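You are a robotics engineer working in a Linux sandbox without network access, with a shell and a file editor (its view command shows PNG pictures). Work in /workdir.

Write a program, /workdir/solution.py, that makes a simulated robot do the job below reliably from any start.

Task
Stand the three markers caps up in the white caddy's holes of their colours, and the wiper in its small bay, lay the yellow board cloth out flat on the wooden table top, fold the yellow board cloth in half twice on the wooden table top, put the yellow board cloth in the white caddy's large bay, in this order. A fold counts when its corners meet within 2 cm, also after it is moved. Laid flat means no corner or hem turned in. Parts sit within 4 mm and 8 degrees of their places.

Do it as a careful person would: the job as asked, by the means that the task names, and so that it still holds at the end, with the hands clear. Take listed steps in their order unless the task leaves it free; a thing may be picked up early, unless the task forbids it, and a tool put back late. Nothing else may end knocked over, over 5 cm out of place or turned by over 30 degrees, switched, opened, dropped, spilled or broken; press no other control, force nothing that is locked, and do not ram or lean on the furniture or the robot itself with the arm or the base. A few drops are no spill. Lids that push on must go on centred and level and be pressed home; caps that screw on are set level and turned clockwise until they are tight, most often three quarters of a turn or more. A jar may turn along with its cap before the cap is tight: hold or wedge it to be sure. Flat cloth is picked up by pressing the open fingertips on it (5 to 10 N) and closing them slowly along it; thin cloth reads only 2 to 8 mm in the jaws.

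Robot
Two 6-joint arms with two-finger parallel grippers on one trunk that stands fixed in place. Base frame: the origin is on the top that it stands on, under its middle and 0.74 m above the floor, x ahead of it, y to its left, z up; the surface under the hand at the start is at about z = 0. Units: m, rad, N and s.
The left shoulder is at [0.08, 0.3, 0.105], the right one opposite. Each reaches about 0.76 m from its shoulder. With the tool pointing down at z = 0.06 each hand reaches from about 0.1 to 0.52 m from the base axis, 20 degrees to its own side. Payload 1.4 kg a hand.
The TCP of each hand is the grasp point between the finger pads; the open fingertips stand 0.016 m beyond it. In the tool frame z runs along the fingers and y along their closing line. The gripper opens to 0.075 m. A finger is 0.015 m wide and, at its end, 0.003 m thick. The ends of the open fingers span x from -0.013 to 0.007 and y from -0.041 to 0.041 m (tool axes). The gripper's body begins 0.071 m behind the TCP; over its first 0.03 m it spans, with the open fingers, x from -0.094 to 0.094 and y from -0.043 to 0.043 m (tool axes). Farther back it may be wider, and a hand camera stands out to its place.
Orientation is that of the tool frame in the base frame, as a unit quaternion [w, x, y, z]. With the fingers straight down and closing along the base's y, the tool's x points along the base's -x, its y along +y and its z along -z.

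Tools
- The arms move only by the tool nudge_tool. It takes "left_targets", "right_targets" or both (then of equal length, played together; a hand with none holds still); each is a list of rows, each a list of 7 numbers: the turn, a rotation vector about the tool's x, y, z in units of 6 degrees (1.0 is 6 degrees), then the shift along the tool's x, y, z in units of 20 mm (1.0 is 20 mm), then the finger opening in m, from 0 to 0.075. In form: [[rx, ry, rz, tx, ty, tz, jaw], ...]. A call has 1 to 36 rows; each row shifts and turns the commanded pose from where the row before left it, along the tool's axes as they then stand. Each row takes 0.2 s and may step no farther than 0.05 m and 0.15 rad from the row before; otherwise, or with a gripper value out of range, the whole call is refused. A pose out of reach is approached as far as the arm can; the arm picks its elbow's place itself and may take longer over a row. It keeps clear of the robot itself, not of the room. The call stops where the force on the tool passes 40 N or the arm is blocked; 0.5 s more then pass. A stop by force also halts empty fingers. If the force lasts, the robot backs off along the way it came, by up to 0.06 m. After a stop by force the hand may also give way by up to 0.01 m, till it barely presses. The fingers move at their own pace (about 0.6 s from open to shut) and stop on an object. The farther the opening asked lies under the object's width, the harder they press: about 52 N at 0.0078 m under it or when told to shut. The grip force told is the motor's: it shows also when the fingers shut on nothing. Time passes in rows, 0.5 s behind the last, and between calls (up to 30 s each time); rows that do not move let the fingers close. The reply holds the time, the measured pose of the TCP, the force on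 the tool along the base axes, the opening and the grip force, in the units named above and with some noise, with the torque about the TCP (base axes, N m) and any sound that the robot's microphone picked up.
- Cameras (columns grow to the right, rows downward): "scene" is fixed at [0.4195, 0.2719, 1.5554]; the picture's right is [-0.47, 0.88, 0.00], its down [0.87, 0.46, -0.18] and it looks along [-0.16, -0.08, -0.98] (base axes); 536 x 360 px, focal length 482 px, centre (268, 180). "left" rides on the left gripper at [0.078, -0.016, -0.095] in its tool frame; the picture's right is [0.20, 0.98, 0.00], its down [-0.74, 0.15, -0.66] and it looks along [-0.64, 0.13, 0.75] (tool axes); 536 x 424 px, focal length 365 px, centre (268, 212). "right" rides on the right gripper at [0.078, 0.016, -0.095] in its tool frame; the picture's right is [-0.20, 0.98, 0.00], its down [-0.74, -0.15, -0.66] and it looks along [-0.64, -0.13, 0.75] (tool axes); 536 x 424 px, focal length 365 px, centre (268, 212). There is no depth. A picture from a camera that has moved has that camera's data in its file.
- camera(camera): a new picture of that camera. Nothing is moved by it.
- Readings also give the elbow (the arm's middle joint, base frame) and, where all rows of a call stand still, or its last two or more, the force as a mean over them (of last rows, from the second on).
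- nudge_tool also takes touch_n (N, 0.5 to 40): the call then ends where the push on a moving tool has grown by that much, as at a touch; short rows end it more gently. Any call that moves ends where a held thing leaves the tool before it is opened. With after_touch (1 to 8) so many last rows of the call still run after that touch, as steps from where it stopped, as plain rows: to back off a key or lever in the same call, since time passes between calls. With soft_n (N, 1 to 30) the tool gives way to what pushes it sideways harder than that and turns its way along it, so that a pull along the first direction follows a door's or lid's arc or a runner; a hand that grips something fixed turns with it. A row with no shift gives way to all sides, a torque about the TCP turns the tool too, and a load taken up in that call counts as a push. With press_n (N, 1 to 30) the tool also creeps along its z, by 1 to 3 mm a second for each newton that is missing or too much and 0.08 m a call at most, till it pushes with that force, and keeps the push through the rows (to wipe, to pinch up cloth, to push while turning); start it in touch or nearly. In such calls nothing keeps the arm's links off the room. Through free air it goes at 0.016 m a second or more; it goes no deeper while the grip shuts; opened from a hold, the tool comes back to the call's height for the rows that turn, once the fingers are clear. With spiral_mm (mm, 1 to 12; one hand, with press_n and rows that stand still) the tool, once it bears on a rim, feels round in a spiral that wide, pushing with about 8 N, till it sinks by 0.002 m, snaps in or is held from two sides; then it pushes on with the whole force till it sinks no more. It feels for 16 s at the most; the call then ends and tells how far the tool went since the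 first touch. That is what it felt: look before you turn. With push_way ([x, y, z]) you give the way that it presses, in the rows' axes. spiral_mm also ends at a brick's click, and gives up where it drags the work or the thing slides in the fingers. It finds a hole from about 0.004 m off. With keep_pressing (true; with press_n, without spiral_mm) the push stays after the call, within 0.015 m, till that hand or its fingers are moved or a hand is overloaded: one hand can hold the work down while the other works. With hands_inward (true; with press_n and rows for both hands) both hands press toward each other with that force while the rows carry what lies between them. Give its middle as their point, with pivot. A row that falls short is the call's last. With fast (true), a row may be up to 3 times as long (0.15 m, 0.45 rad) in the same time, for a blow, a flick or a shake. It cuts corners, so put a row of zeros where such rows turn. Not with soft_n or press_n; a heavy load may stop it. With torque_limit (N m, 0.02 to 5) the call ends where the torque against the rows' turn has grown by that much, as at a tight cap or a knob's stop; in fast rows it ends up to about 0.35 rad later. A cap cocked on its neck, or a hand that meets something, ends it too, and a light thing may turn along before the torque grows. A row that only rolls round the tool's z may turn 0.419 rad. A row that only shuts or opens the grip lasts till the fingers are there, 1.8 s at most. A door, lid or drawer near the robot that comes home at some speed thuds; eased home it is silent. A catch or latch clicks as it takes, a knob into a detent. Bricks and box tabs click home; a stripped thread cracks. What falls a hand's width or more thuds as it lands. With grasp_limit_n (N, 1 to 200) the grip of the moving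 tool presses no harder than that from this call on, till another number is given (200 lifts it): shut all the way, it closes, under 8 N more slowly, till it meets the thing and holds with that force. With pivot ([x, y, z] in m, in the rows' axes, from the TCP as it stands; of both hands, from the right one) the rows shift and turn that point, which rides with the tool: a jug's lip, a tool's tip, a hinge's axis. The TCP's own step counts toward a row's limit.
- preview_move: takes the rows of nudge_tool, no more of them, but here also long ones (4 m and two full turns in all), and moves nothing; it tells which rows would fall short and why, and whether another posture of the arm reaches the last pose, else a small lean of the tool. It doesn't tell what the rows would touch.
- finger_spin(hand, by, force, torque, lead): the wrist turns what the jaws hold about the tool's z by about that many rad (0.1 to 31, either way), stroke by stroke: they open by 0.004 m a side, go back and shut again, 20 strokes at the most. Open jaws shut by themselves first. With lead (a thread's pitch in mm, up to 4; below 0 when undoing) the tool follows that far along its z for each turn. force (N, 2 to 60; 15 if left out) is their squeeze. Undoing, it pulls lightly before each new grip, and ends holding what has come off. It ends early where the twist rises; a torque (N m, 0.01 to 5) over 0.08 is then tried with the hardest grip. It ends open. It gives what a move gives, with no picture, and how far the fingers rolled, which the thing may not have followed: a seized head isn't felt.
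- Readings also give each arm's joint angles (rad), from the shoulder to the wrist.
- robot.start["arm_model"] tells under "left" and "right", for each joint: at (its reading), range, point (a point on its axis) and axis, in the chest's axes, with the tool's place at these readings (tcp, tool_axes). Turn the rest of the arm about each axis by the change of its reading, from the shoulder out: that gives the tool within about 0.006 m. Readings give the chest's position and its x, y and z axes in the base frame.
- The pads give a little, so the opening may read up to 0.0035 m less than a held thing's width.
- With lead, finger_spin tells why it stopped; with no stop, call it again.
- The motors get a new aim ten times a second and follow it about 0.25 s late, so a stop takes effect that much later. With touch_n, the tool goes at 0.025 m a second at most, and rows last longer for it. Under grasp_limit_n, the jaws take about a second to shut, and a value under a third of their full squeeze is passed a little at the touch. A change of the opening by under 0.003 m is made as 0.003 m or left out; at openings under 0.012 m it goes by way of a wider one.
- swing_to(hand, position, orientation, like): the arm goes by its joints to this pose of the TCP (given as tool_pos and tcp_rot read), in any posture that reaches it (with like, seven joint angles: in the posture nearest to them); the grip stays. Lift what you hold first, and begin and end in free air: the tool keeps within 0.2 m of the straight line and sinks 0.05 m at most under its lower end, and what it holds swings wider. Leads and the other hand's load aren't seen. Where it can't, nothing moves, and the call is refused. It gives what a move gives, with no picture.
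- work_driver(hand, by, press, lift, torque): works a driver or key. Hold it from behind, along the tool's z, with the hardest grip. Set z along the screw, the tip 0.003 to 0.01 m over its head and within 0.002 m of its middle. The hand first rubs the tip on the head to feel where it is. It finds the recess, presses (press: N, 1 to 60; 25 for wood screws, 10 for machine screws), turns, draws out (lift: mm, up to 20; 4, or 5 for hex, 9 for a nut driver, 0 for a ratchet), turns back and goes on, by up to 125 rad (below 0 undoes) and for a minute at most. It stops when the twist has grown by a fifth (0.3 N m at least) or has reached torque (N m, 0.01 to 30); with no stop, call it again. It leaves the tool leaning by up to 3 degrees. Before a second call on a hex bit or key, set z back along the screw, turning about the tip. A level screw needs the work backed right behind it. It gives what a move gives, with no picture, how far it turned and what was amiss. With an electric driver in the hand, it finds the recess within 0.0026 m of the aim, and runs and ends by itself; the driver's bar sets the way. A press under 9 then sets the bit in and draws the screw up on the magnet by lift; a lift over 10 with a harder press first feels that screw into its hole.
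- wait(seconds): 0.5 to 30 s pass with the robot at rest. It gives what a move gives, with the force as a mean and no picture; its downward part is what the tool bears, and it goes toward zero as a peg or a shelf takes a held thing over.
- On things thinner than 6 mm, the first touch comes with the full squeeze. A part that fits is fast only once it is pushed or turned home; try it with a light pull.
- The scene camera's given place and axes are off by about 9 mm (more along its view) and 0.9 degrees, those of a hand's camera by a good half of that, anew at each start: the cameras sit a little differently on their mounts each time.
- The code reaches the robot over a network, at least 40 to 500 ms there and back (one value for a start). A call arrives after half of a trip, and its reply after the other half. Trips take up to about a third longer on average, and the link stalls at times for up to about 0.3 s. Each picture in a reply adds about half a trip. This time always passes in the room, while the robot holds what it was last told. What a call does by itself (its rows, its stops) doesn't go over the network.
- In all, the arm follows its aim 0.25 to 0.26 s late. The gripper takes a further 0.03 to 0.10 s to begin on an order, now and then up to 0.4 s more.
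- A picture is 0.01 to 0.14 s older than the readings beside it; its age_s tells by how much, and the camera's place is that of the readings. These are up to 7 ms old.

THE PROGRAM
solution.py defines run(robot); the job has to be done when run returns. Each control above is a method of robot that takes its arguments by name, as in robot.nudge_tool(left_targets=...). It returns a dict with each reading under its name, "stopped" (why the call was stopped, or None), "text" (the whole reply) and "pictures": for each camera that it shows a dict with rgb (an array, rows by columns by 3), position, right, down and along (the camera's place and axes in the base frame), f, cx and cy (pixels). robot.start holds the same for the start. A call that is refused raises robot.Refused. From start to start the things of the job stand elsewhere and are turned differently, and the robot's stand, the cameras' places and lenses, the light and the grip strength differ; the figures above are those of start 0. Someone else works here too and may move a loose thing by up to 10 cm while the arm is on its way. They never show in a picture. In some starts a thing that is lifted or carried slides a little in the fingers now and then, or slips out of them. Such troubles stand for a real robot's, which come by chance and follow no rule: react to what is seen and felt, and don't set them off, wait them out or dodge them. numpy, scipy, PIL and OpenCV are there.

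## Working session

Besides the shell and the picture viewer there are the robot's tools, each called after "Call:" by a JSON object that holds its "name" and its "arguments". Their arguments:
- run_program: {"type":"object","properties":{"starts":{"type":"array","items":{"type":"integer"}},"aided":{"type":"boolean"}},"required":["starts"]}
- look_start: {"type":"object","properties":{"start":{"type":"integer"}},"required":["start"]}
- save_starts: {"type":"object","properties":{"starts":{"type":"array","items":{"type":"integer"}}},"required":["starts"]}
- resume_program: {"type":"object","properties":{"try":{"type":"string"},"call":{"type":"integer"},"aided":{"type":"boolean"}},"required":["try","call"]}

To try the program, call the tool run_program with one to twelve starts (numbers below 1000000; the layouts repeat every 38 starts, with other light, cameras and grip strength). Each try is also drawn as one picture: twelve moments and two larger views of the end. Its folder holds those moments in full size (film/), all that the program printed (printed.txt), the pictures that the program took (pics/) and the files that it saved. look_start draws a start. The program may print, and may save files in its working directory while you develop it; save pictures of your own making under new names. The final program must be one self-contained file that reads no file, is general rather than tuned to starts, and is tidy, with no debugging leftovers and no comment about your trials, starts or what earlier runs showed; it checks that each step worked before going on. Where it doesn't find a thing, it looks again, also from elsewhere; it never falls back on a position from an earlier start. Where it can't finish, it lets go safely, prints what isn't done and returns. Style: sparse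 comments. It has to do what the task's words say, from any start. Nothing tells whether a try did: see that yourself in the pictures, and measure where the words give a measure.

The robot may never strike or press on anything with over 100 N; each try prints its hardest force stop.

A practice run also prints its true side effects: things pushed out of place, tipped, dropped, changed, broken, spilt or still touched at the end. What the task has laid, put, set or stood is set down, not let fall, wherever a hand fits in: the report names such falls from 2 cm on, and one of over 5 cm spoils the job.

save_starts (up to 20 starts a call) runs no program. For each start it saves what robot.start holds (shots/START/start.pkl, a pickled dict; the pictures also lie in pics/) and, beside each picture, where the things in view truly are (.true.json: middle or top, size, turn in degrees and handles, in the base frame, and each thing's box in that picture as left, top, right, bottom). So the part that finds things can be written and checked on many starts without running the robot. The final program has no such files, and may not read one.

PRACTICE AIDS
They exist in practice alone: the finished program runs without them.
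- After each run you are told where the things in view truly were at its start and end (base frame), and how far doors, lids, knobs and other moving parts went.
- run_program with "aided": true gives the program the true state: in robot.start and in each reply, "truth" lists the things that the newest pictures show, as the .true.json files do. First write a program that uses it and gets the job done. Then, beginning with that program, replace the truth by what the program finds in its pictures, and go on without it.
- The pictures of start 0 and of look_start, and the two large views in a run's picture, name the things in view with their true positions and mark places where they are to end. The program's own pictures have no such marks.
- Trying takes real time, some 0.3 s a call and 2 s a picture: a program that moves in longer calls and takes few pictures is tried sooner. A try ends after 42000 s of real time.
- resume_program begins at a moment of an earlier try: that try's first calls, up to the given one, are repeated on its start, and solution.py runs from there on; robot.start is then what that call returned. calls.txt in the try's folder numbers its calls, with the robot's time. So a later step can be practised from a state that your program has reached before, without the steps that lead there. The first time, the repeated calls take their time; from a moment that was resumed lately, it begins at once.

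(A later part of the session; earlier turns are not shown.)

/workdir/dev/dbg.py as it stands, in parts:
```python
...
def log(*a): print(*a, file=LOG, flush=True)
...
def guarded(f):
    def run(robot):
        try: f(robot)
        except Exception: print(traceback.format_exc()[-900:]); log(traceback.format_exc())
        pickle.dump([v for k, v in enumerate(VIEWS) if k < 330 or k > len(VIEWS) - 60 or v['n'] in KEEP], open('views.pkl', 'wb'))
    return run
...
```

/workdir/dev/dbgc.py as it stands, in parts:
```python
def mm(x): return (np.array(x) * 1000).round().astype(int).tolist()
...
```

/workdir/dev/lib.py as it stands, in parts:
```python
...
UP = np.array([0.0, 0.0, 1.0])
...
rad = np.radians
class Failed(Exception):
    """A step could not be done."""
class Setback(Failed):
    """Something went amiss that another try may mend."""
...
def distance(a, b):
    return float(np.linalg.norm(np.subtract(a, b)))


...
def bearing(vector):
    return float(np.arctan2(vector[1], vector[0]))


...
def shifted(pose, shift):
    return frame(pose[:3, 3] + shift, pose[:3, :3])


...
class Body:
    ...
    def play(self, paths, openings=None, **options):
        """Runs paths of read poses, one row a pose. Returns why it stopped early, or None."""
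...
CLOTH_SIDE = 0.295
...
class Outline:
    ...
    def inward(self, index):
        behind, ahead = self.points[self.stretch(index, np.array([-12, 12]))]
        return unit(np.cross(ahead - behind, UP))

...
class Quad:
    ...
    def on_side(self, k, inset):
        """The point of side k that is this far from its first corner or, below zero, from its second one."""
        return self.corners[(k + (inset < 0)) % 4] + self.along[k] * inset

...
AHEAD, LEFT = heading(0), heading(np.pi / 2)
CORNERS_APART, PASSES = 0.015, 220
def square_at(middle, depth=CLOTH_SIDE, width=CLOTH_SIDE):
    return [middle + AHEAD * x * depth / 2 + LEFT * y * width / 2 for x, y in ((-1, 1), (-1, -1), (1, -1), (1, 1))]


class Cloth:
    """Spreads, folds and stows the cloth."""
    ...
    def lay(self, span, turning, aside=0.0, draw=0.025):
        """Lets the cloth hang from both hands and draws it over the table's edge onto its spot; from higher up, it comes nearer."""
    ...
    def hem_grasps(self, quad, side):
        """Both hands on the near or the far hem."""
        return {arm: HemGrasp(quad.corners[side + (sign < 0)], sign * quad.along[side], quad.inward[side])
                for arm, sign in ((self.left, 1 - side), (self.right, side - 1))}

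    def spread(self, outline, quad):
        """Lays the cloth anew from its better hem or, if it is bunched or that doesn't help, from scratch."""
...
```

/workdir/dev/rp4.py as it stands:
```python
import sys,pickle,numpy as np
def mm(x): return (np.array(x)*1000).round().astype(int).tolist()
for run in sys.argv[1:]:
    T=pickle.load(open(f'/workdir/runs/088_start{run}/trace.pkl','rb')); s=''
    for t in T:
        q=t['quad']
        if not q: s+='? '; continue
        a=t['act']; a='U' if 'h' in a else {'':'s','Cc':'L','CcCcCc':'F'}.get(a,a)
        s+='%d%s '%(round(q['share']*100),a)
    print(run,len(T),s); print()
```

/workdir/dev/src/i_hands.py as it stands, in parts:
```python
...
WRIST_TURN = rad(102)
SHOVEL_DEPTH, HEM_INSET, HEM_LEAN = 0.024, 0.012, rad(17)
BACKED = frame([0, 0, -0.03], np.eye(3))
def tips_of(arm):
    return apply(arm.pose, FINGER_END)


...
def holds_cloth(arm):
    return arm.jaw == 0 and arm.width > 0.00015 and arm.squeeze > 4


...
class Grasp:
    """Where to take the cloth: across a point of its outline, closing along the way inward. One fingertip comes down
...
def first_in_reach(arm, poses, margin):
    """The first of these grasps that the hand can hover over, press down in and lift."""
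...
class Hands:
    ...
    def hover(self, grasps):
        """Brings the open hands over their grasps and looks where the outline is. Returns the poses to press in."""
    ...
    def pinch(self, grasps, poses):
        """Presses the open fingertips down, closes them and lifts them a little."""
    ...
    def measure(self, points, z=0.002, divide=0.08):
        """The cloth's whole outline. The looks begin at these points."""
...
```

```bash
cd /workdir; cat > dev/t106.py <<'E'
import re,sys,glob,numpy as np
from collections import defaultdict
R=[]
for f in sorted(glob.glob('/workdir/runs/092_start*/log.txt')):
    V=None; first=set()
    for l in open(f):
        if l.startswith('TRIAL'): V=eval(l[6:]); first=set()
        if l.startswith('  quad'): V=None
        if l.startswith('SCOOP') and V:
            s=eval(l[6:]); s['run']=f[23:26]; s['first']=s['arm'] not in first; first.add(s['arm']); s.update({'V'+k:v for k,v in V.items()}); R.append(s)
for arm in 'rl':
    S=[s for s in R if s['arm']==arm]
    print(arm,len(S))
    for k in ('first','depth','Vgap','Vtilt','Vpress','Vrows','Vpre','Vinset','run'):
        print('  ',k,' | '.join('%s: %d/%d'%(v,sum(not s['held'] for s in T),len(T)) for v in sorted({s[k] for s in S}) for T in [[s for s in S if s[k]==v]]))
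    for d in (16,18.5):
      for g in (5.5,9):
        print('   ',d,g,' | '.join('%s: %d/%d'%(v,sum(not s['held'] for s in T),len(T)) for v in (2,4) for T in [[s for s in S if s['first'] and s['Vdepth']==d and s['Vgap']==g and s['Vtilt']==v]]))
E
python3 dev/t106.py; python3 dev/rp4.py 142 143 144 145 146 147 148 149 150 151 152 153 | cut -c1-700; cat dev/dbgc.py | head -60; cat dev/build.sh; nproc; free -g | head -2
```

```text
r 121
   first False: 28/43 | True: 28/78
   depth 16: 17/37 | 18: 18/43 | 19: 5/15 | 20: 14/23 | 22: 2/3
   Vgap 5.5: 20/47 | 9: 36/74
   Vtilt 2.0: 37/67 | 4.0: 19/54
   Vpress 5: 22/52 | 10: 34/69
   Vrows 2: 36/69 | 5: 20/52
   Vpre 0: 20/46 | 9: 36/75
   Vinset 24: 14/37 | 45: 22/45 | 60: 20/39
   run 154: 11/16 | 155: 5/10 | 156: 14/21 | 157: 1/6 | 158: 1/8 | 159: 1/5 | 160: 1/7 | 161: 6/12 | 162: 1/7 | 163: 13/15 | 164: 1/6 | 165: 1/8
    16 5.5 2: 3/4 | 4: 2/13
    16 9 2: 9/12 | 4: 3/8
    18.5 5.5 2: 2/7 | 4: 3/8
    18.5 9 2: 4/16 | 4: 2/10
l 102
   first False: 6/24 | True: 20/78
   depth 16: 9/37 | 18: 9/35 | 19: 4/15 | 20: 4/13 | 22: 0/2
   Vgap 5.5: 12/42 | 9: 14/60
   Vtilt 2.0: 18/56 | 4.0: 8/46
   Vpress 5: 16/50 | 10: 10/52
   Vrows 2: 13/54 | 5: 13/48
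   Vpre 0: 5/36 | 9: 21/66
   Vinset 24: 7/32 | 45: 11/38 | 60: 8/32
   run 154: 1/9 | 155: 4/10 | 156: 7/16 | 157: 3/8 | 158: 1/8 | 159: 0/4 | 160: 2/8 | 161: 1/9 | 162: 2/8 | 163: 0/6 | 164: 0/5 | 165: 5/11
    16 5.5 2: 1/4 | 4: 2/13
    16 9 2: 4/12 | 4: 2/8
    18.5 5.5 2: 3/7 | 4: 1/8
    18.5 9 2: 6/16 | 4: 1/10
142 144 31U 7C 82Ccc 96s 98L 97s 97Ccc 98s 99L 96s 97Ccccc 94s 97CcC 97s 99U 2s 25U 12C 55L 86L 87U 6C 52U 13C 50U 9C 83L 95L 95L 94L 94L 93U 12s 31U 3C 55U 12C 87L 33U 9C 83L 86U 16U 12C 95s 97L 95s 97L 97L 97s 97Cccc 97s 98F 50CcCCC 26U 6C 85L 96s 97L 94s 94L 94L 89U 3C 58U 12CC 87CcC 96s 97F 49U 6C 43U 13C 89Ccc 95s 97F 49U 6C 81L 97s 97F 49U 46U 14U 5CC 80Ccccc 80L 80U 21U 11C 87Ccc 94L 91U 7s 32U 7C 51U 10C 86Ccc 96s 97Ccc 96s 96L 98s 98L 98s 97L 45U 5C 78L 95s 97L 92L 96s 97L 96Ccc 93s 98L 97s 97Ccc 93s 98U 13C 80Ccc 97s 97Ccc 94s 96L 96s 97F 49U 11C 74L 96s 97L 97s 98F 50CcCCC 26c 23c 3C 28s 28s 27CC 

143 41 30U 3C 53U 5C 73L 76L 71U 9C 42U 7C 83L 98s 99Ccc 97s 99Ccc 97s 98Ccc 91L 53U 6s 34U 13s 26U 21C 77L 96s 97Ccc 88U 22C 30U 9C 83L 93s 96F 49CcCCC 26c 26c 2C 28s 27s 28CC 

144 254 30U 8C 24U 4C 26U 15C 96s 97L 96s 97Ccc 96s 98L 23U 5C 89L 97s 98L 97s 98L 95s 97L 21U 19C 64CcCcC 65U 8C 60U 9C 67U 4C 42U 15C 53U 6C 88L 85L 96s 97F 49U 9C 80L 95L 95L 94U 11C 93L 97s 97L 94s 96L 98s 99F 50U 14CC 86L 97s 98F 49U 5C 56U 7C 84L 94s 97L 96s 96L 93s 97Ccc 95s 97L 92s 97L 97U 12C 87L 25U 10C 94s 95L 23U 8C 82L 97s 97L 96s 96CcCC 95s 98L 97s 97L 95L 96L 97s 97L 96s 98F 49U 19U 7C 70Ccc 85L 84U 15C 85L 98s 98L 98L 96L 89U 9C 95s 95L 68U 6C 76U 5C 89L 97s 98CcC 97s 97L 96s 99F 49CcCCC 25c 25U 10C 67L 84Cccc 97s 99L 98s 98F 50U 10C 90L 97s 98Ccc 95s 95L 97s 98L 98s 99L 95L 98s 97U 12C 86L 98s 98L 97s 96L 98s 97L 95s 95L 30U 11CC 81L 72U 8C 85L 97s 97F 48U 7C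 87L 97s 97L 34U

145 105 30U 8C 68L 78CcC 98s 100L 99s 99F 49CcCCC 25c 2C 28s 26s 26s 26U 9C 88Ccc 97s 98L 97s 97L 96s 98L 94s 97L 98s 98L 98s 99U 17C 87L 98s 98L 98s 99CcC 97s 99L 98s 98L 98s 99L 98s 99L 99s 100F 49U 10CC 26U 8C 80L 97s 98Ccc 96s 97L 98s 98L 96L 96L 96U 16C 94s 97L 97s 98L 96s 98F 49U 8C 81Ccc 96s 99L 99s 100L 99s 100L 97s 98Ccc 98s 99L 98s 99U 8C 94L 96L 94L 93U 10C 80CcCc 98s 99F 49U 8C 86L 96L 92U 10C 82L 99s 99L 99s 99F 50CcCCC 26c 2C 29CC 

146 62 30U 8C 87Ccc 99s 100F 49U 7CC 94s 99Ccc 99s 99L 100s 100L 98L 99s 99CcCcCcCc 92L 99s 98L 96s 99Ccc 98s 99U 2s 50U 12s 29U 27U 6C 83CcCc 83U 7C 23U 8C 80L 97s 98F 50U 6C 17U 12C 78L 97L 97s 99F 48CcCCC 26c 26U 8C 92F 99s 99L 99s 100L 97s 99Ccccc 97s 98F 49CcCCC 26c 2C 27CC 

147 13 29U 8C 64U 15C 70U 4C 88Ccc 97s 98F 49CcCCC 25c ? 26CC 

148 46 30U 6CC 61U 12C 82L 97s 98F 49U 6CC 74L 73U 9C 84Ccccc 94s 96F 50U 6C 91Ccc 96s 98F 49CcCCC 25c 25U 3s 27U 10C 79Ccc 97s 99L 93s 93Ccc 96s 98L 93s 94L 97s 98CcCC 95U 20C 91Ccccc 96s 99F 50CcCCC 25c 2C 27CC 

149 266 30U 7C 89Ccc 98s 99F 49CcCCC 24c 25U 5C 85CcCc 27U 5C 67L 81L 97s 99F 48U 8C 81L 97L 98s 99F 50CcCCC 25c 2C 26U 14CC 93L 98s 98L 97s 100L 98s 99L 98s 100L 99s 99Ccccc 95U 6C 57U 6C 52U 2CC 21U 9C 63CcCC 64U 7CCC 30U 6s 30U 8C 80L 80U 5C 58L 55U 9C 78Ccc 76L 68U 8C 76L 73U 9C 88Ccc 90U 19C 68U 11C 86Ccc 93L 94s 96L 94s 95L 92s 96L 94s 96L 95s 95U 11s 38U 10C 65L 83L 94L 20U 7C 82L 95s 96L 95s 96L 95s 95L 96L 95L 96s 96U 5C 83L 93U 15C 80Ccc 94s 94L 95s 95L 95s 95L 95L 95L 90U 6C 86L 95L 91L 92L 85U 5C 87L 92CcC 82U 6s 29U 4C 59U 7C 71L 94L 92U 19U 7C 63CccC 85L 91L 93L 90U 21C 85CcC 92L 93Ccc 96s 96L 95L 96s 97L 95s 97U 6s 31U 5C 54U 21s 54L 55U 2C 45U 4C 79L 93s 96L 96s 97L 96s 97L 9

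150 15 31U 7C 64L 63CcC 74CcCC 93s 98L 84L 98L 98s 98F 48CcCCC 25c 3C 27CC 

151 76 31U 4C 82CcCc 50U 16C 57U 11C 81L 98s 98L 98s 99F 49CcCCC 24c 25U 11s 30U 8s 22U 6C 36U 8C 92CcC 93L 93L 93L 90U 8C 75Ccccc 76Ccccc 77L 83L 87L 97s 100L 100s 100F 50U 14C 79Ccc 97s 99L 95s 95L 95L 94U 8CC 91CcC 20U 3C 65CcC 23U 13CC 87L 96s 96L 98s 98F 50U 9C 81L 94s 95L 96L 95L 94U 12C 79Ccc 97s 98F 50CcCCC 26c 26c 2C 29s 28CC 

152 269 30U 9C 31U 5C 97s 98L 80U 5C 79Cccc 96s 98CcCC 92L 95L 95U 8C 78Ccccc 97s 95Ccc 97s 97CcC 92s 95CcC 94L 95s 93L 95s 95CCCC 92CcCcCcCc 96s 93L 97s 93CcCcCcCc 95s 95CcCc 94s 96CcC 93s 95L 94s 94U 8CCC 87Cccc 93s 96F 48CcCCC 26c 25U 7C 85L 84U 6CC 35U 5C 83L 95s 96CcC 95s 93CcCcCcCc 95s 95L 95s 94L 96s 94L 95s 94U 5C 66L 67Ccc 68L 68U 8C 75L 78L 80U 12s 35U 2C 57U 22C 84Ccccc 86L 69Ccc 60U 16C 72L 72L 83CcC 92L 88U 9C 72L 23U 5C 49U 3C 51U 5C 58U 5C 52U 12C 80L 72U 3C 57U 5C 62U 10C 58L 76U 6C 67U 8C 77CcC 92s 91Ccc 87U 15C 83L 93s 94Ccc 94s 94L 95s 94L 94s 94L 96s 94CcCc 97s 96U 6C 88L 19U 5C 80L 94s 95Ccc 90L 91L 90U 11s 43U 12C 35U 14C 82L 95s 94Ccccc 95s 95L 96s 94L 96s 95L 95s 93Cc

153 49 30U 4CC 83Ccc 100s 101F 51U 4C 80L 71U 4C 24U 16s 54U 15U 8CC 83L 99s 100L 99s 100F 50U 4CC 65U 7C 66L 81CcCcC 100L 100s 99L 99s 99L 99s 99Cccc 98s 100Ccccc 97L 96s 99F 50U ? 26U 11C 84Ccc 100s 100F 50CcCCC 26c 3C 27CC 

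def mm(x): return (np.array(x) * 1000).round().astype(int).tolist()
def spy(cls, name, before=None, after=None):
    f = getattr(cls, name)
    def g(self, *a, **k):
        if before: before(self, *a, **k)
        try: r = f(self, *a, **k)
        except Failed as e:
            if not hasattr(e, 'told'): e.told = 1; log('  !!', name, e)
            raise
        if after: after(self, r, *a, **k)
        return r
    setattr(cls, name, g)
def stage(name):
    def before(self, *a, **k):
        log('==', name, 'call', COUNT['call'], time.strftime('%H:%M:%S'))
        save_state(self.bench, 'state%d.pkl' % COUNT['call'])
        pickle.dump((name, getattr(self, 'spot', 0), getattr(self, 'table_edge', 0), [(type(x).__name__, vars(x)) if hasattr(x, '__dict__') else (None, x) for x in a if name != 'lay']), open('stage%d.pkl' % COUNT['call'], 'wb'))
    return before
for _n in ('unfurl', 'spread', 'lay', 'smooth', 'fold_once', 'fold_again', 'flatten', 'stow', 'slide', 'set_down'): spy(Cloth, _n, stage(_n))
spy(Cloth, 'find_spot', None, lambda s, r: log('  spot', mm(s.spot), s.table_edge))
spy(Cloth, 'fold_over')
spy(Hands, 'sight', None, lambda s, r, arm, c, *a: (log('  SIGHT', arm.side[0], COUNT['call'], 'tips', mm(tips_of(arm)), 'corner', mm(r), 'moved', mm(r - c)), T(s.bench, 'sight')))
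def told_quad(s, q, *a): log('  quad %.2f' % q.share, mm(q.corners[:, :2]), mm(q.lengths), 'dents', mm(q.dents), 'blunts', mm(q.blunts), np.degrees(q.skews).astype(int))
_quad = Outline.quad; spy(Outline, 'quad', None, told_quad)
spy(Hands, 'measure', None, lambda s, o, *a: (T(s.bench, 'measured'), log('  share %.2f' % o.share)))
spy(Hands, 'find_tip', None, lambda s, c, *a: (T(s.bench, 'tip'), log('  tip', desc(c))))
spy(Outline, 'edge', None, lambda s, p, near, *a: log('  sight', mm(near), p is not None and mm(p - near)))
_hanging_tip = hanging_tip
def hanging_tip(view, line):
    r = _hanging_tip(view, line); log('  hanging', mm(line), r and (mm(r[0]), mm(r[1]))); return r
spy(Hands, 'close_on', lambda s, arm, tip, best, jam: (T(s.bench, 'hang'), log('  close_on', mm(tip), int(np.degrees(best)))), lambda s, r, arm, *a: log('  closed_on', int(np.degrees(r)), 'lean', int(np.degrees(np.linalg.norm(tilt_of(arm)))), mm(arm.width)))
spy(Hands, 'hover', None, lambda s, r, *a: T(s.bench, 'hover'))
spy(Hands, 'catch', None, lambda s, r, arm, *a: (s.bench.look(arm), T(s.bench, 'caught')))
spy(Hands, 'pinch', None, lambda s, r, grasps, *a, **k: ([s.bench.look(arm) for arm in grasps], T(s.bench, 'closed'), log('  pressed', [mm(g.point) for g in grasps.values()])) if PEEK else None)
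spy(Hands, 'carry', None, lambda s, r, routes, *a: S(s.bench, 'high') if PEEK and max(tips_of(arm)[2] for arm in routes) > 0.25 else None); spy(Cloth, 'fold_again')
PEEK = True
for _n in ('pick_marker', 'move_marker', 'press_home', 'insert_marker', 'pick_wiper', 'seat_wiper', 'put_back'): spy(Parts, _n, stage(_n))
for _n in ('marker_stands', 'wiper_sits'): spy(Parts, _n, None, lambda s, r, *a: log('  check', r))
spy(Bench, 'survey'); spy(Bench, 'search'); spy(Cloth, 'put_away', stage('put_away'))
BENCH = []
_init = Bench.__init__
def bench_init(self, robot):
    _init(self, robot); BENCH[:] = [self]
    if robot.start['clock'] < 0.01: pickle.dump(robot.start, open('start.pkl', 'wb'))
Bench.__init__ = bench_init
def resume(robot, run, call):
    bench = restore(robot, run, 'state%d.pkl' % call); name, spot, edge, a = pickle.load(open(f'/workdir/runs/{run}/stage{call}.pkl', 'rb'))
    cloth = Cloth(bench); cloth.spot, cloth.table_edge = spot, edge
    def thaw(kind, x):
        if kind is None: return x
        o = object.__new__(globals()[kind]); vars(o).update(x); return o
    return cloth, [thaw(*x) for x in a]
#!/bin/bash
cd /workdir
cat dev/src/*.py > dev/lib.py
if [ -n "$1" ]; then cat dev/lib.py "${@/#/dev/}" > solution.py; else cp dev/lib.py solution.py; fi
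python3 -m py_compile solution.py
2
               total        used        free      shared  buff/cache   available
Mem:               3           0           3           0           0           3
```

```bash
cd /workdir; cat > dev/exp_s12.py <<'E'
import random
PEEK = False; BEGAN = time.time(); CAP = 54 * 60
HEM_INSET = 0.024; RNG = random.Random(time.time_ns()); PASSES = 60
TILTS = [2.5, 4, 5.5, 7, 8.5]
def quick(self, quad, right_side, inset):
    KIND[0] = 'quick'; log('== quick call', COUNT['call'], time.strftime('%H:%M:%S')); grasps = {}
    for arm, side in ((self.right, right_side), (self.left, 2 - right_side)):
        sign = 1 - side if arm is self.left else side - 1
        g = Grasp(quad.on_side(side, sign * inset), quad.inward[side], gap=0.007, tilt=rad(RNG.choice(TILTS)), yaw=bearing(sign * quad.along[side]), lean=HEM_LEAN)
        try: first_in_reach(arm, g.poses(arm), 0.04); grasps[arm] = g
        except Setback: log('  unreachable', arm.side, side, mm(g.point), round(np.degrees(g.tilt), 1))
    if not grasps: return
    poses = self.hands.hover(grasps); self.hands.pinch(grasps, poses)
    held = {a: g for a, g in grasps.items() if holds_cloth(a)}
    if held: self.body.play({a: [shifted(a.read_pose, -k * 0.006 * UP - 0.003 * k * g.inward) for k in (1, 2, 3)] for a, g in held.items()})
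    for a in grasps: a.jaw = 0.025
    self.body.play({a: [a.read_pose] * 2 + [shifted(a.read_pose, h * UP) for h in (0.02, 0.04)] for a in grasps})
def trial(self, quad):
    for side, inset in ((2, 0.108), (0, 0.066), (2, 0.066)):
        try: quick(self, quad, side, inset)
        except Setback as e: log('  quick failed', e)
    KIND[0] = 'spread'; log('== spread call', COUNT['call'], time.strftime('%H:%M:%S'))
    grasps = missed = self.hem_grasps(quad, 2)
    for k in range(3):
        for g in missed.values(): g.tilt = rad(RNG.choice(TILTS[1:4]))
        self.hands.pinch(missed, self.hands.hover(missed))
        missed = {a: g for a, g in grasps.items() if not holds_cloth(a)}
        if not missed: break
    else: raise Setback('nothing')
    span = max(distance(tips_of(self.left), tips_of(self.right)), min(quad.lengths[2], CLOTH_SIDE) - 2 * HEM_INSET)
    self.lay(span, [self.left, self.right])
def advance(self):
    if time.time() - BEGAN > CAP: raise Failed('time')
    looks = square_at(self.spot - 0.03 * AHEAD, 0.23, 0.26)
    outline = self.hands.measure(looks if self.looks else [], 0.002, 0.08); self.looks = looks
    quad = outline.quad(AHEAD); flaw = abs(quad.lengths[2] - CLOTH_SIDE) + quad.dents[2]
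    if quad.share > 0.75 and flaw < 0.07 and self.setbacks < 2 and all(0.3 < g.point[0] < self.table_edge - 0.008 for g in self.hem_grasps(quad, 2).values()):
        self.shares = []; trial(self, quad)
    else:
        self.spread(outline, quad)
    return False
Cloth.advance = advance
run = guarded(run)
E
sed -i 's/HEM_LEAN = 0.024, 0.012, rad(17)/HEM_LEAN = 0.024, 0.024, rad(17)/' dev/src/i_hands.py
dev/build.sh dbg.py dbgc.py hooks.py exp_s12.py; cat dev/mock.py | head -60; timeout 200 python3 dev/mock.py 2>&1 | tail -8; grep -c quick log.txt
```

```text
# mock robot: kinematics + a drawn yellow polygon; smoke-tests solution.py (debug build). usage: python3 dev/mock.py
import sys,pickle,os,numpy as np; os.makedirs('/tmp/mock',exist_ok=True); os.chdir('/tmp/mock'); sys.path.insert(0,'/workdir')
import solution as M; from solution import *
START=pickle.load(open('/workdir/runs/058_start47/start.pkl','rb'))
class Robot:
    class Refused(Exception): pass
    def __init__(s):
        s.start=START; s.arms={n:Arm(n,START) for n in ('left','right')}; s.clock=1.; s.poly=np.array(square_at(np.array([.335,.11,0]))); s.corners=s.poly.copy(); s.hang=None
    def reply(s):
        r=dict(clock=s.clock,stopped=None,text='',truth=[dict(name='cloth',own_corners=s.corners.tolist(),lies_open=1,top_z=0)])
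        for n,a in s.arms.items():
            q=Rotation.from_matrix(a.read_pose[:3,:3]).as_quat(); r.update({n+'_tool_pos':a.read_pose[:3,3].tolist(),n+'_tcp_rot':[q[3],*q[:3]],n+'_joint angles':np.insert(a.joints,2,0).tolist(),n+'_width':max(a.jaw,.003),n+'_grasp_force':30*(a.jaw==0),n+'_wrist_force':[0,0,0]})
        return r
    def preview_move(s,**k): return dict(text='ok')
    def wait(s,**k): return s.reply()
    def nudge_tool(s,**k):
        for n,a in s.arms.items():
            P=a.read_pose
            for row in k.get(n+'_targets',[]):
                row=np.array(row); assert np.linalg.norm(row[3:6])*.02<=.0501 and np.linalg.norm(row[:3])*rad(6)<=.1501 and 0<=row[6]<=.075,row
                P=P@twist(np.r_[row[:3]*rad(6),row[3:6]*.02]); q=a.solve(P,a.joints,margin=-.05)
                if q is None: print('no IK',n,P[:3,3])
                else: a.joints=q
                a.jaw=row[6]; s.clock+=.2/len([x for x in k if 'targets' in x])
            a.read_pose=a.forward(a.joints)
        s.clock+=.7; return s.reply()
    def camera(s,camera):
        p=dict(START['pictures'][camera]); P=given_pose(p) if camera=='scene' else s.arms[camera].read_pose@s.arms[camera].given_mount
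        p.update(position=P[:3,3],right=P[:3,0],down=P[:3,1],along=P[:3,2]); cam=Camera(P,p)
        pts=cam.on_plane(np.dstack(np.indices(p['rgb'].shape[:2])[::-1]),0.002); img=np.zeros(p['rgb'].shape,np.uint8); img[:]=(178,150,109)
        img[pts[...,0]>.5]=(90,90,95); inside=np.ones(img.shape[:2],bool)
        for a,b in zip(s.poly,np.roll(s.poly,-1,0)): inside&=(pts-a)@np.cross(UP,b-a)>0
        img[inside]=(226,200,85); p['rgb']=img; s.clock+=.3
        return dict(s.reply(),pictures={camera:p})
robot=Robot(); bench=Bench(robot); bench.casts={n:np.zeros(3) for n in ('left','right','scene')}; bench.caddy=flat_frame(.303,.665,0); bench.hole_colours=COLOURS
Bench.caddy_in=lambda s,v:None
def then(name,poly,corners):
    f=getattr(Cloth,name)
    def g(s,*a):
        r=f(s,*a); robot.poly=np.array(poly); robot.corners=np.array(corners,float); print(name,'done at',int(robot.clock)); return r
    setattr(Cloth,name,g)
c=np.array([.335,.11,0]); A=square_at(c)
then('fold_once',square_at(c+AHEAD*.074,.148),[A[3]+[.012,.004,.002],A[2]+[-.01,0,.002],A[2],A[3]])
then('fold_again',square_at(c+AHEAD*.074-LEFT*.074,.148,.148),[A[2]]*4)
then('stow',square_at(np.array([.36,.665,0]),.148,.148),[[.43,.6,0]]*4)
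if hasattr(Outline,'cover'): Outline.cover=(lambda f: lambda s,*a: f(s,*a)*0)(Outline.cover)
M.PASSES=7; M.CAP=1400; M._corner_spread=(lambda f: lambda *a: (print("spread %.1f"%(f(*a)*1000)),0.005)[1])(M._corner_spread)
cloth=Cloth(bench); cloth.put_away(); print('ok',robot.clock)
    cloth=Cloth(bench); cloth.put_away(); print('ok',robot.clock)
                        ~~~~~~~~~~~~~~^^
  File "/workdir/solution.py", line 2292, in g
    try: r = f(self, *a, **k)
             ~^^^^^^^^^^^^^^^
  File "/workdir/solution.py", line 2128, in put_away
    raise Failed("the cloth could not be folded and put away")
solution.Failed: the cloth could not be folded and put away
0
```

```bash
cd /workdir; grep -E "quick|unreach|SCOOP|!!" /tmp/mock/log.txt | cut -c1-220 | tail -50; grep -c unreach /tmp/mock/log.txt
```

```text
== quick call 142 03:02:30
SCOOP {'kind': 'quick', 'arm': 'r', 'n': 150, 'depth': 16, 'gap': 7, 'tilt': 4.0, 'io': -0.79, 'lean': 24, 'true_tilt': 4.0, 'true_gap': 7.0, 'z': -2.2, 'w': 3.0, 'held': True}
SCOOP {'kind': 'quick', 'arm': 'l', 'n': 150, 'depth': 16, 'gap': 7, 'tilt': 2.5, 'io': 0.76, 'lean': 16, 'true_tilt': 2.5, 'true_gap': 7.1, 'z': -2.5, 'w': 3.0, 'held': True}
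SCOOP {'kind': 'spread', 'arm': 'l', 'n': 159, 'depth': 16, 'gap': 7, 'tilt': 4.0, 'io': -0.99, 'lean': 16, 'true_tilt': 4.0, 'true_gap': 7.0, 'z': -2.2, 'w': 3.0, 'held': True}
SCOOP {'kind': 'spread', 'arm': 'r', 'n': 159, 'depth': 16, 'gap': 7, 'tilt': 7.0, 'io': -0.83, 'lean': 24, 'true_tilt': 7.0, 'true_gap': 7.0, 'z': -1.6, 'w': 3.0, 'held': True}
== quick call 177 03:02:32
SCOOP {'kind': 'quick', 'arm': 'r', 'n': 184, 'depth': 16, 'gap': 7, 'tilt': 5.5, 'io': -0.75, 'lean': 36, 'true_tilt': 5.5, 'true_gap': 7.0, 'z': -1.9, 'w': 3.0, 'held': True}
SCOOP {'kind': 'quick', 'arm': 'l', 'n': 184, 'depth': 16, 'gap': 7, 'tilt': 7.0, 'io': 0.64, 'lean': 16, 'true_tilt': 7.0, 'true_gap': 7.1, 'z': -1.6, 'w': 3.0, 'held': True}
== quick call 186 03:02:32
SCOOP {'kind': 'quick', 'arm': 'r', 'n': 194, 'depth': 16, 'gap': 7, 'tilt': 4.0, 'io': 0.36, 'lean': 16, 'true_tilt': 4.0, 'true_gap': 7.1, 'z': -2.2, 'w': 3.0, 'held': True}
SCOOP {'kind': 'quick', 'arm': 'l', 'n': 194, 'depth': 16, 'gap': 7, 'tilt': 4.0, 'io': -0.97, 'lean': 16, 'true_tilt': 4.0, 'true_gap': 7.0, 'z': -2.2, 'w': 3.0, 'held': True}
== quick call 196 03:02:32
SCOOP {'kind': 'quick', 'arm': 'r', 'n': 204, 'depth': 16, 'gap': 7, 'tilt': 7.0, 'io': -0.79, 'lean': 28, 'true_tilt': 7.0, 'true_gap': 7.1, 'z': -1.6, 'w': 3.0, 'held': True}
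SCOOP {'kind': 'quick', 'arm': 'l', 'n': 204, 'depth': 16, 'gap': 7, 'tilt': 5.5, 'io': 0.76, 'lean': 16, 'true_tilt': 5.5, 'true_gap': 7.1, 'z': -1.9, 'w': 3.0, 'held': True}
SCOOP {'kind': 'spread', 'arm': 'l', 'n': 213, 'depth': 16, 'gap': 7, 'tilt': 5.5, 'io': -0.99, 'lean': 16, 'true_tilt': 5.5, 'true_gap': 7.0, 'z': -1.9, 'w': 3.0, 'held': True}
SCOOP {'kind': 'spread', 'arm': 'r', 'n': 213, 'depth': 16, 'gap': 7, 'tilt': 5.5, 'io': -0.83, 'lean': 20, 'true_tilt': 5.5, 'true_gap': 7.0, 'z': -1.9, 'w': 3.0, 'held': True}
== quick call 231 03:02:34
SCOOP {'kind': 'quick', 'arm': 'r', 'n': 238, 'depth': 16, 'gap': 7, 'tilt': 4.0, 'io': -0.75, 'lean': 32, 'true_tilt': 4.0, 'true_gap': 7.0, 'z': -2.2, 'w': 3.0, 'held': True}
SCOOP {'kind': 'quick', 'arm': 'l', 'n': 238, 'depth': 16, 'gap': 7, 'tilt': 4.0, 'io': 0.64, 'lean': 16, 'true_tilt': 4.0, 'true_gap': 7.1, 'z': -2.2, 'w': 3.0, 'held': True}
== quick call 240 03:02:34
SCOOP {'kind': 'quick', 'arm': 'r', 'n': 248, 'depth': 16, 'gap': 7, 'tilt': 5.5, 'io': 0.36, 'lean': 16, 'true_tilt': 5.5, 'true_gap': 7.1, 'z': -1.9, 'w': 3.0, 'held': True}
SCOOP {'kind': 'quick', 'arm': 'l', 'n': 248, 'depth': 16, 'gap': 7, 'tilt': 5.5, 'io': -0.97, 'lean': 16, 'true_tilt': 5.5, 'true_gap': 7.0, 'z': -1.9, 'w': 3.0, 'held': True}
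== quick call 250 03:02:34
SCOOP {'kind': 'quick', 'arm': 'r', 'n': 258, 'depth': 16, 'gap': 7, 'tilt': 4.0, 'io': -0.79, 'lean': 24, 'true_tilt': 4.0, 'true_gap': 7.0, 'z': -2.2, 'w': 3.0, 'held': True}
SCOOP {'kind': 'quick', 'arm': 'l', 'n': 258, 'depth': 16, 'gap': 7, 'tilt': 2.5, 'io': 0.76, 'lean': 16, 'true_tilt': 2.5, 'true_gap': 7.1, 'z': -2.5, 'w': 3.0, 'held': True}
SCOOP {'kind': 'spread', 'arm': 'l', 'n': 267, 'depth': 16, 'gap': 7, 'tilt': 7.0, 'io': -0.99, 'lean': 16, 'true_tilt': 7.0, 'true_gap': 7.0, 'z': -1.6, 'w': 3.0, 'held': True}
SCOOP {'kind': 'spread', 'arm': 'r', 'n': 267, 'depth': 16, 'gap': 7, 'tilt': 5.5, 'io': -0.83, 'lean': 20, 'true_tilt': 5.5, 'true_gap': 7.0, 'z': -1.9, 'w': 3.0, 'held': True}
== quick call 285 03:02:36
SCOOP {'kind': 'quick', 'arm': 'r', 'n': 292, 'depth': 16, 'gap': 7, 'tilt': 7.0, 'io': -0.75, 'lean': 36, 'true_tilt': 7.0, 'true_gap': 7.0, 'z': -1.6, 'w': 3.0, 'held': True}
SCOOP {'kind': 'quick', 'arm': 'l', 'n': 292, 'depth': 16, 'gap': 7, 'tilt': 8.5, 'io': 0.64, 'lean': 16, 'true_tilt': 8.5, 'true_gap': 7.1, 'z': -1.3, 'w': 3.0, 'held': True}
== quick call 294 03:02:36
SCOOP {'kind': 'quick', 'arm': 'r', 'n': 302, 'depth': 16, 'gap': 7, 'tilt': 7.0, 'io': 0.36, 'lean': 16, 'true_tilt': 7.0, 'true_gap': 7.1, 'z': -1.6, 'w': 3.0, 'held': True}
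SCOOP {'kind': 'quick', 'arm': 'l', 'n': 302, 'depth': 16, 'gap': 7, 'tilt': 2.5, 'io': -0.97, 'lean': 16, 'true_tilt': 2.5, 'true_gap': 7.0, 'z': -2.5, 'w': 3.0, 'held': True}
== quick call 304 03:02:37
SCOOP {'kind': 'quick', 'arm': 'r', 'n': 312, 'depth': 16, 'gap': 7, 'tilt': 8.5, 'io': -0.79, 'lean': 32, 'true_tilt': 8.5, 'true_gap': 7.0, 'z': -1.3, 'w': 3.0, 'held': True}
SCOOP {'kind': 'quick', 'arm': 'l', 'n': 312, 'depth': 16, 'gap': 7, 'tilt': 2.5, 'io': 0.76, 'lean': 16, 'true_tilt': 2.5, 'true_gap': 7.0, 'z': -2.5, 'w': 3.0, 'held': True}
SCOOP {'kind': 'spread', 'arm': 'l', 'n': 321, 'depth': 16, 'gap': 7, 'tilt': 7.0, 'io': -0.99, 'lean': 16, 'true_tilt': 7.0, 'true_gap': 7.0, 'z': -1.6, 'w': 3.0, 'held': True}
SCOOP {'kind': 'spread', 'arm': 'r', 'n': 321, 'depth': 16, 'gap': 7, 'tilt': 5.5, 'io': -0.83, 'lean': 20, 'true_tilt': 5.5, 'true_gap': 7.0, 'z': -1.9, 'w': 3.0, 'held': True}
== quick call 339 03:02:38
SCOOP {'kind': 'quick', 'arm': 'r', 'n': 346, 'depth': 16, 'gap': 7, 'tilt': 7.0, 'io': -0.75, 'lean': 36, 'true_tilt': 7.0, 'true_gap': 7.0, 'z': -1.6, 'w': 3.0, 'held': True}
SCOOP {'kind': 'quick', 'arm': 'l', 'n': 346, 'depth': 16, 'gap': 7, 'tilt': 2.5, 'io': 0.64, 'lean': 16, 'true_tilt': 2.5, 'true_gap': 7.0, 'z': -2.5, 'w': 3.0, 'held': True}
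== quick call 348 03:02:38
SCOOP {'kind': 'quick', 'arm': 'r', 'n': 356, 'depth': 16, 'gap': 7, 'tilt': 5.5, 'io': 0.36, 'lean': 16, 'true_tilt': 5.5, 'true_gap': 7.1, 'z': -1.9, 'w': 3.0, 'held': True}
SCOOP {'kind': 'quick', 'arm': 'l', 'n': 356, 'depth': 16, 'gap': 7, 'tilt': 7.0, 'io': -0.97, 'lean': 16, 'true_tilt': 7.0, 'true_gap': 7.0, 'z': -1.6, 'w': 3.0, 'held': True}
== quick call 358 03:02:39
SCOOP {'kind': 'quick', 'arm': 'r', 'n': 366, 'depth': 16, 'gap': 7, 'tilt': 5.5, 'io': -0.79, 'lean': 28, 'true_tilt': 5.5, 'true_gap': 7.0, 'z': -1.9, 'w': 3.0, 'held': True}
SCOOP {'kind': 'quick', 'arm': 'l', 'n': 366, 'depth': 16, 'gap': 7, 'tilt': 8.5, 'io': 0.76, 'lean': 16, 'true_tilt': 8.5, 'true_gap': 7.1, 'z': -1.3, 'w': 3.0, 'held': True}
SCOOP {'kind': 'spread', 'arm': 'l', 'n': 375, 'depth': 16, 'gap': 7, 'tilt': 5.5, 'io': -0.99, 'lean': 16, 'true_tilt': 5.5, 'true_gap': 7.0, 'z': -1.9, 'w': 3.0, 'held': True}
SCOOP {'kind': 'spread', 'arm': 'r', 'n': 375, 'depth': 16, 'gap': 7, 'tilt': 4.0, 'io': -0.83, 'lean': 20, 'true_tilt': 4.0, 'true_gap': 7.0, 'z': -2.2, 'w': 3.0, 'held': True}
  !! put_away the cloth could not be folded and put away
0
```

```bash
cd /workdir; sed -i 's/((2, 0.108), (0, 0.066), (2, 0.066))/((2, 0.09), (0, 0.066), (2, 0.057))/' dev/exp_s12.py; dev/build.sh dbg.py dbgc.py hooks.py exp_s12.py; df -h /workdir | tail -1
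```

```text
/dev/vda        252G   19G   63G  24% /
```

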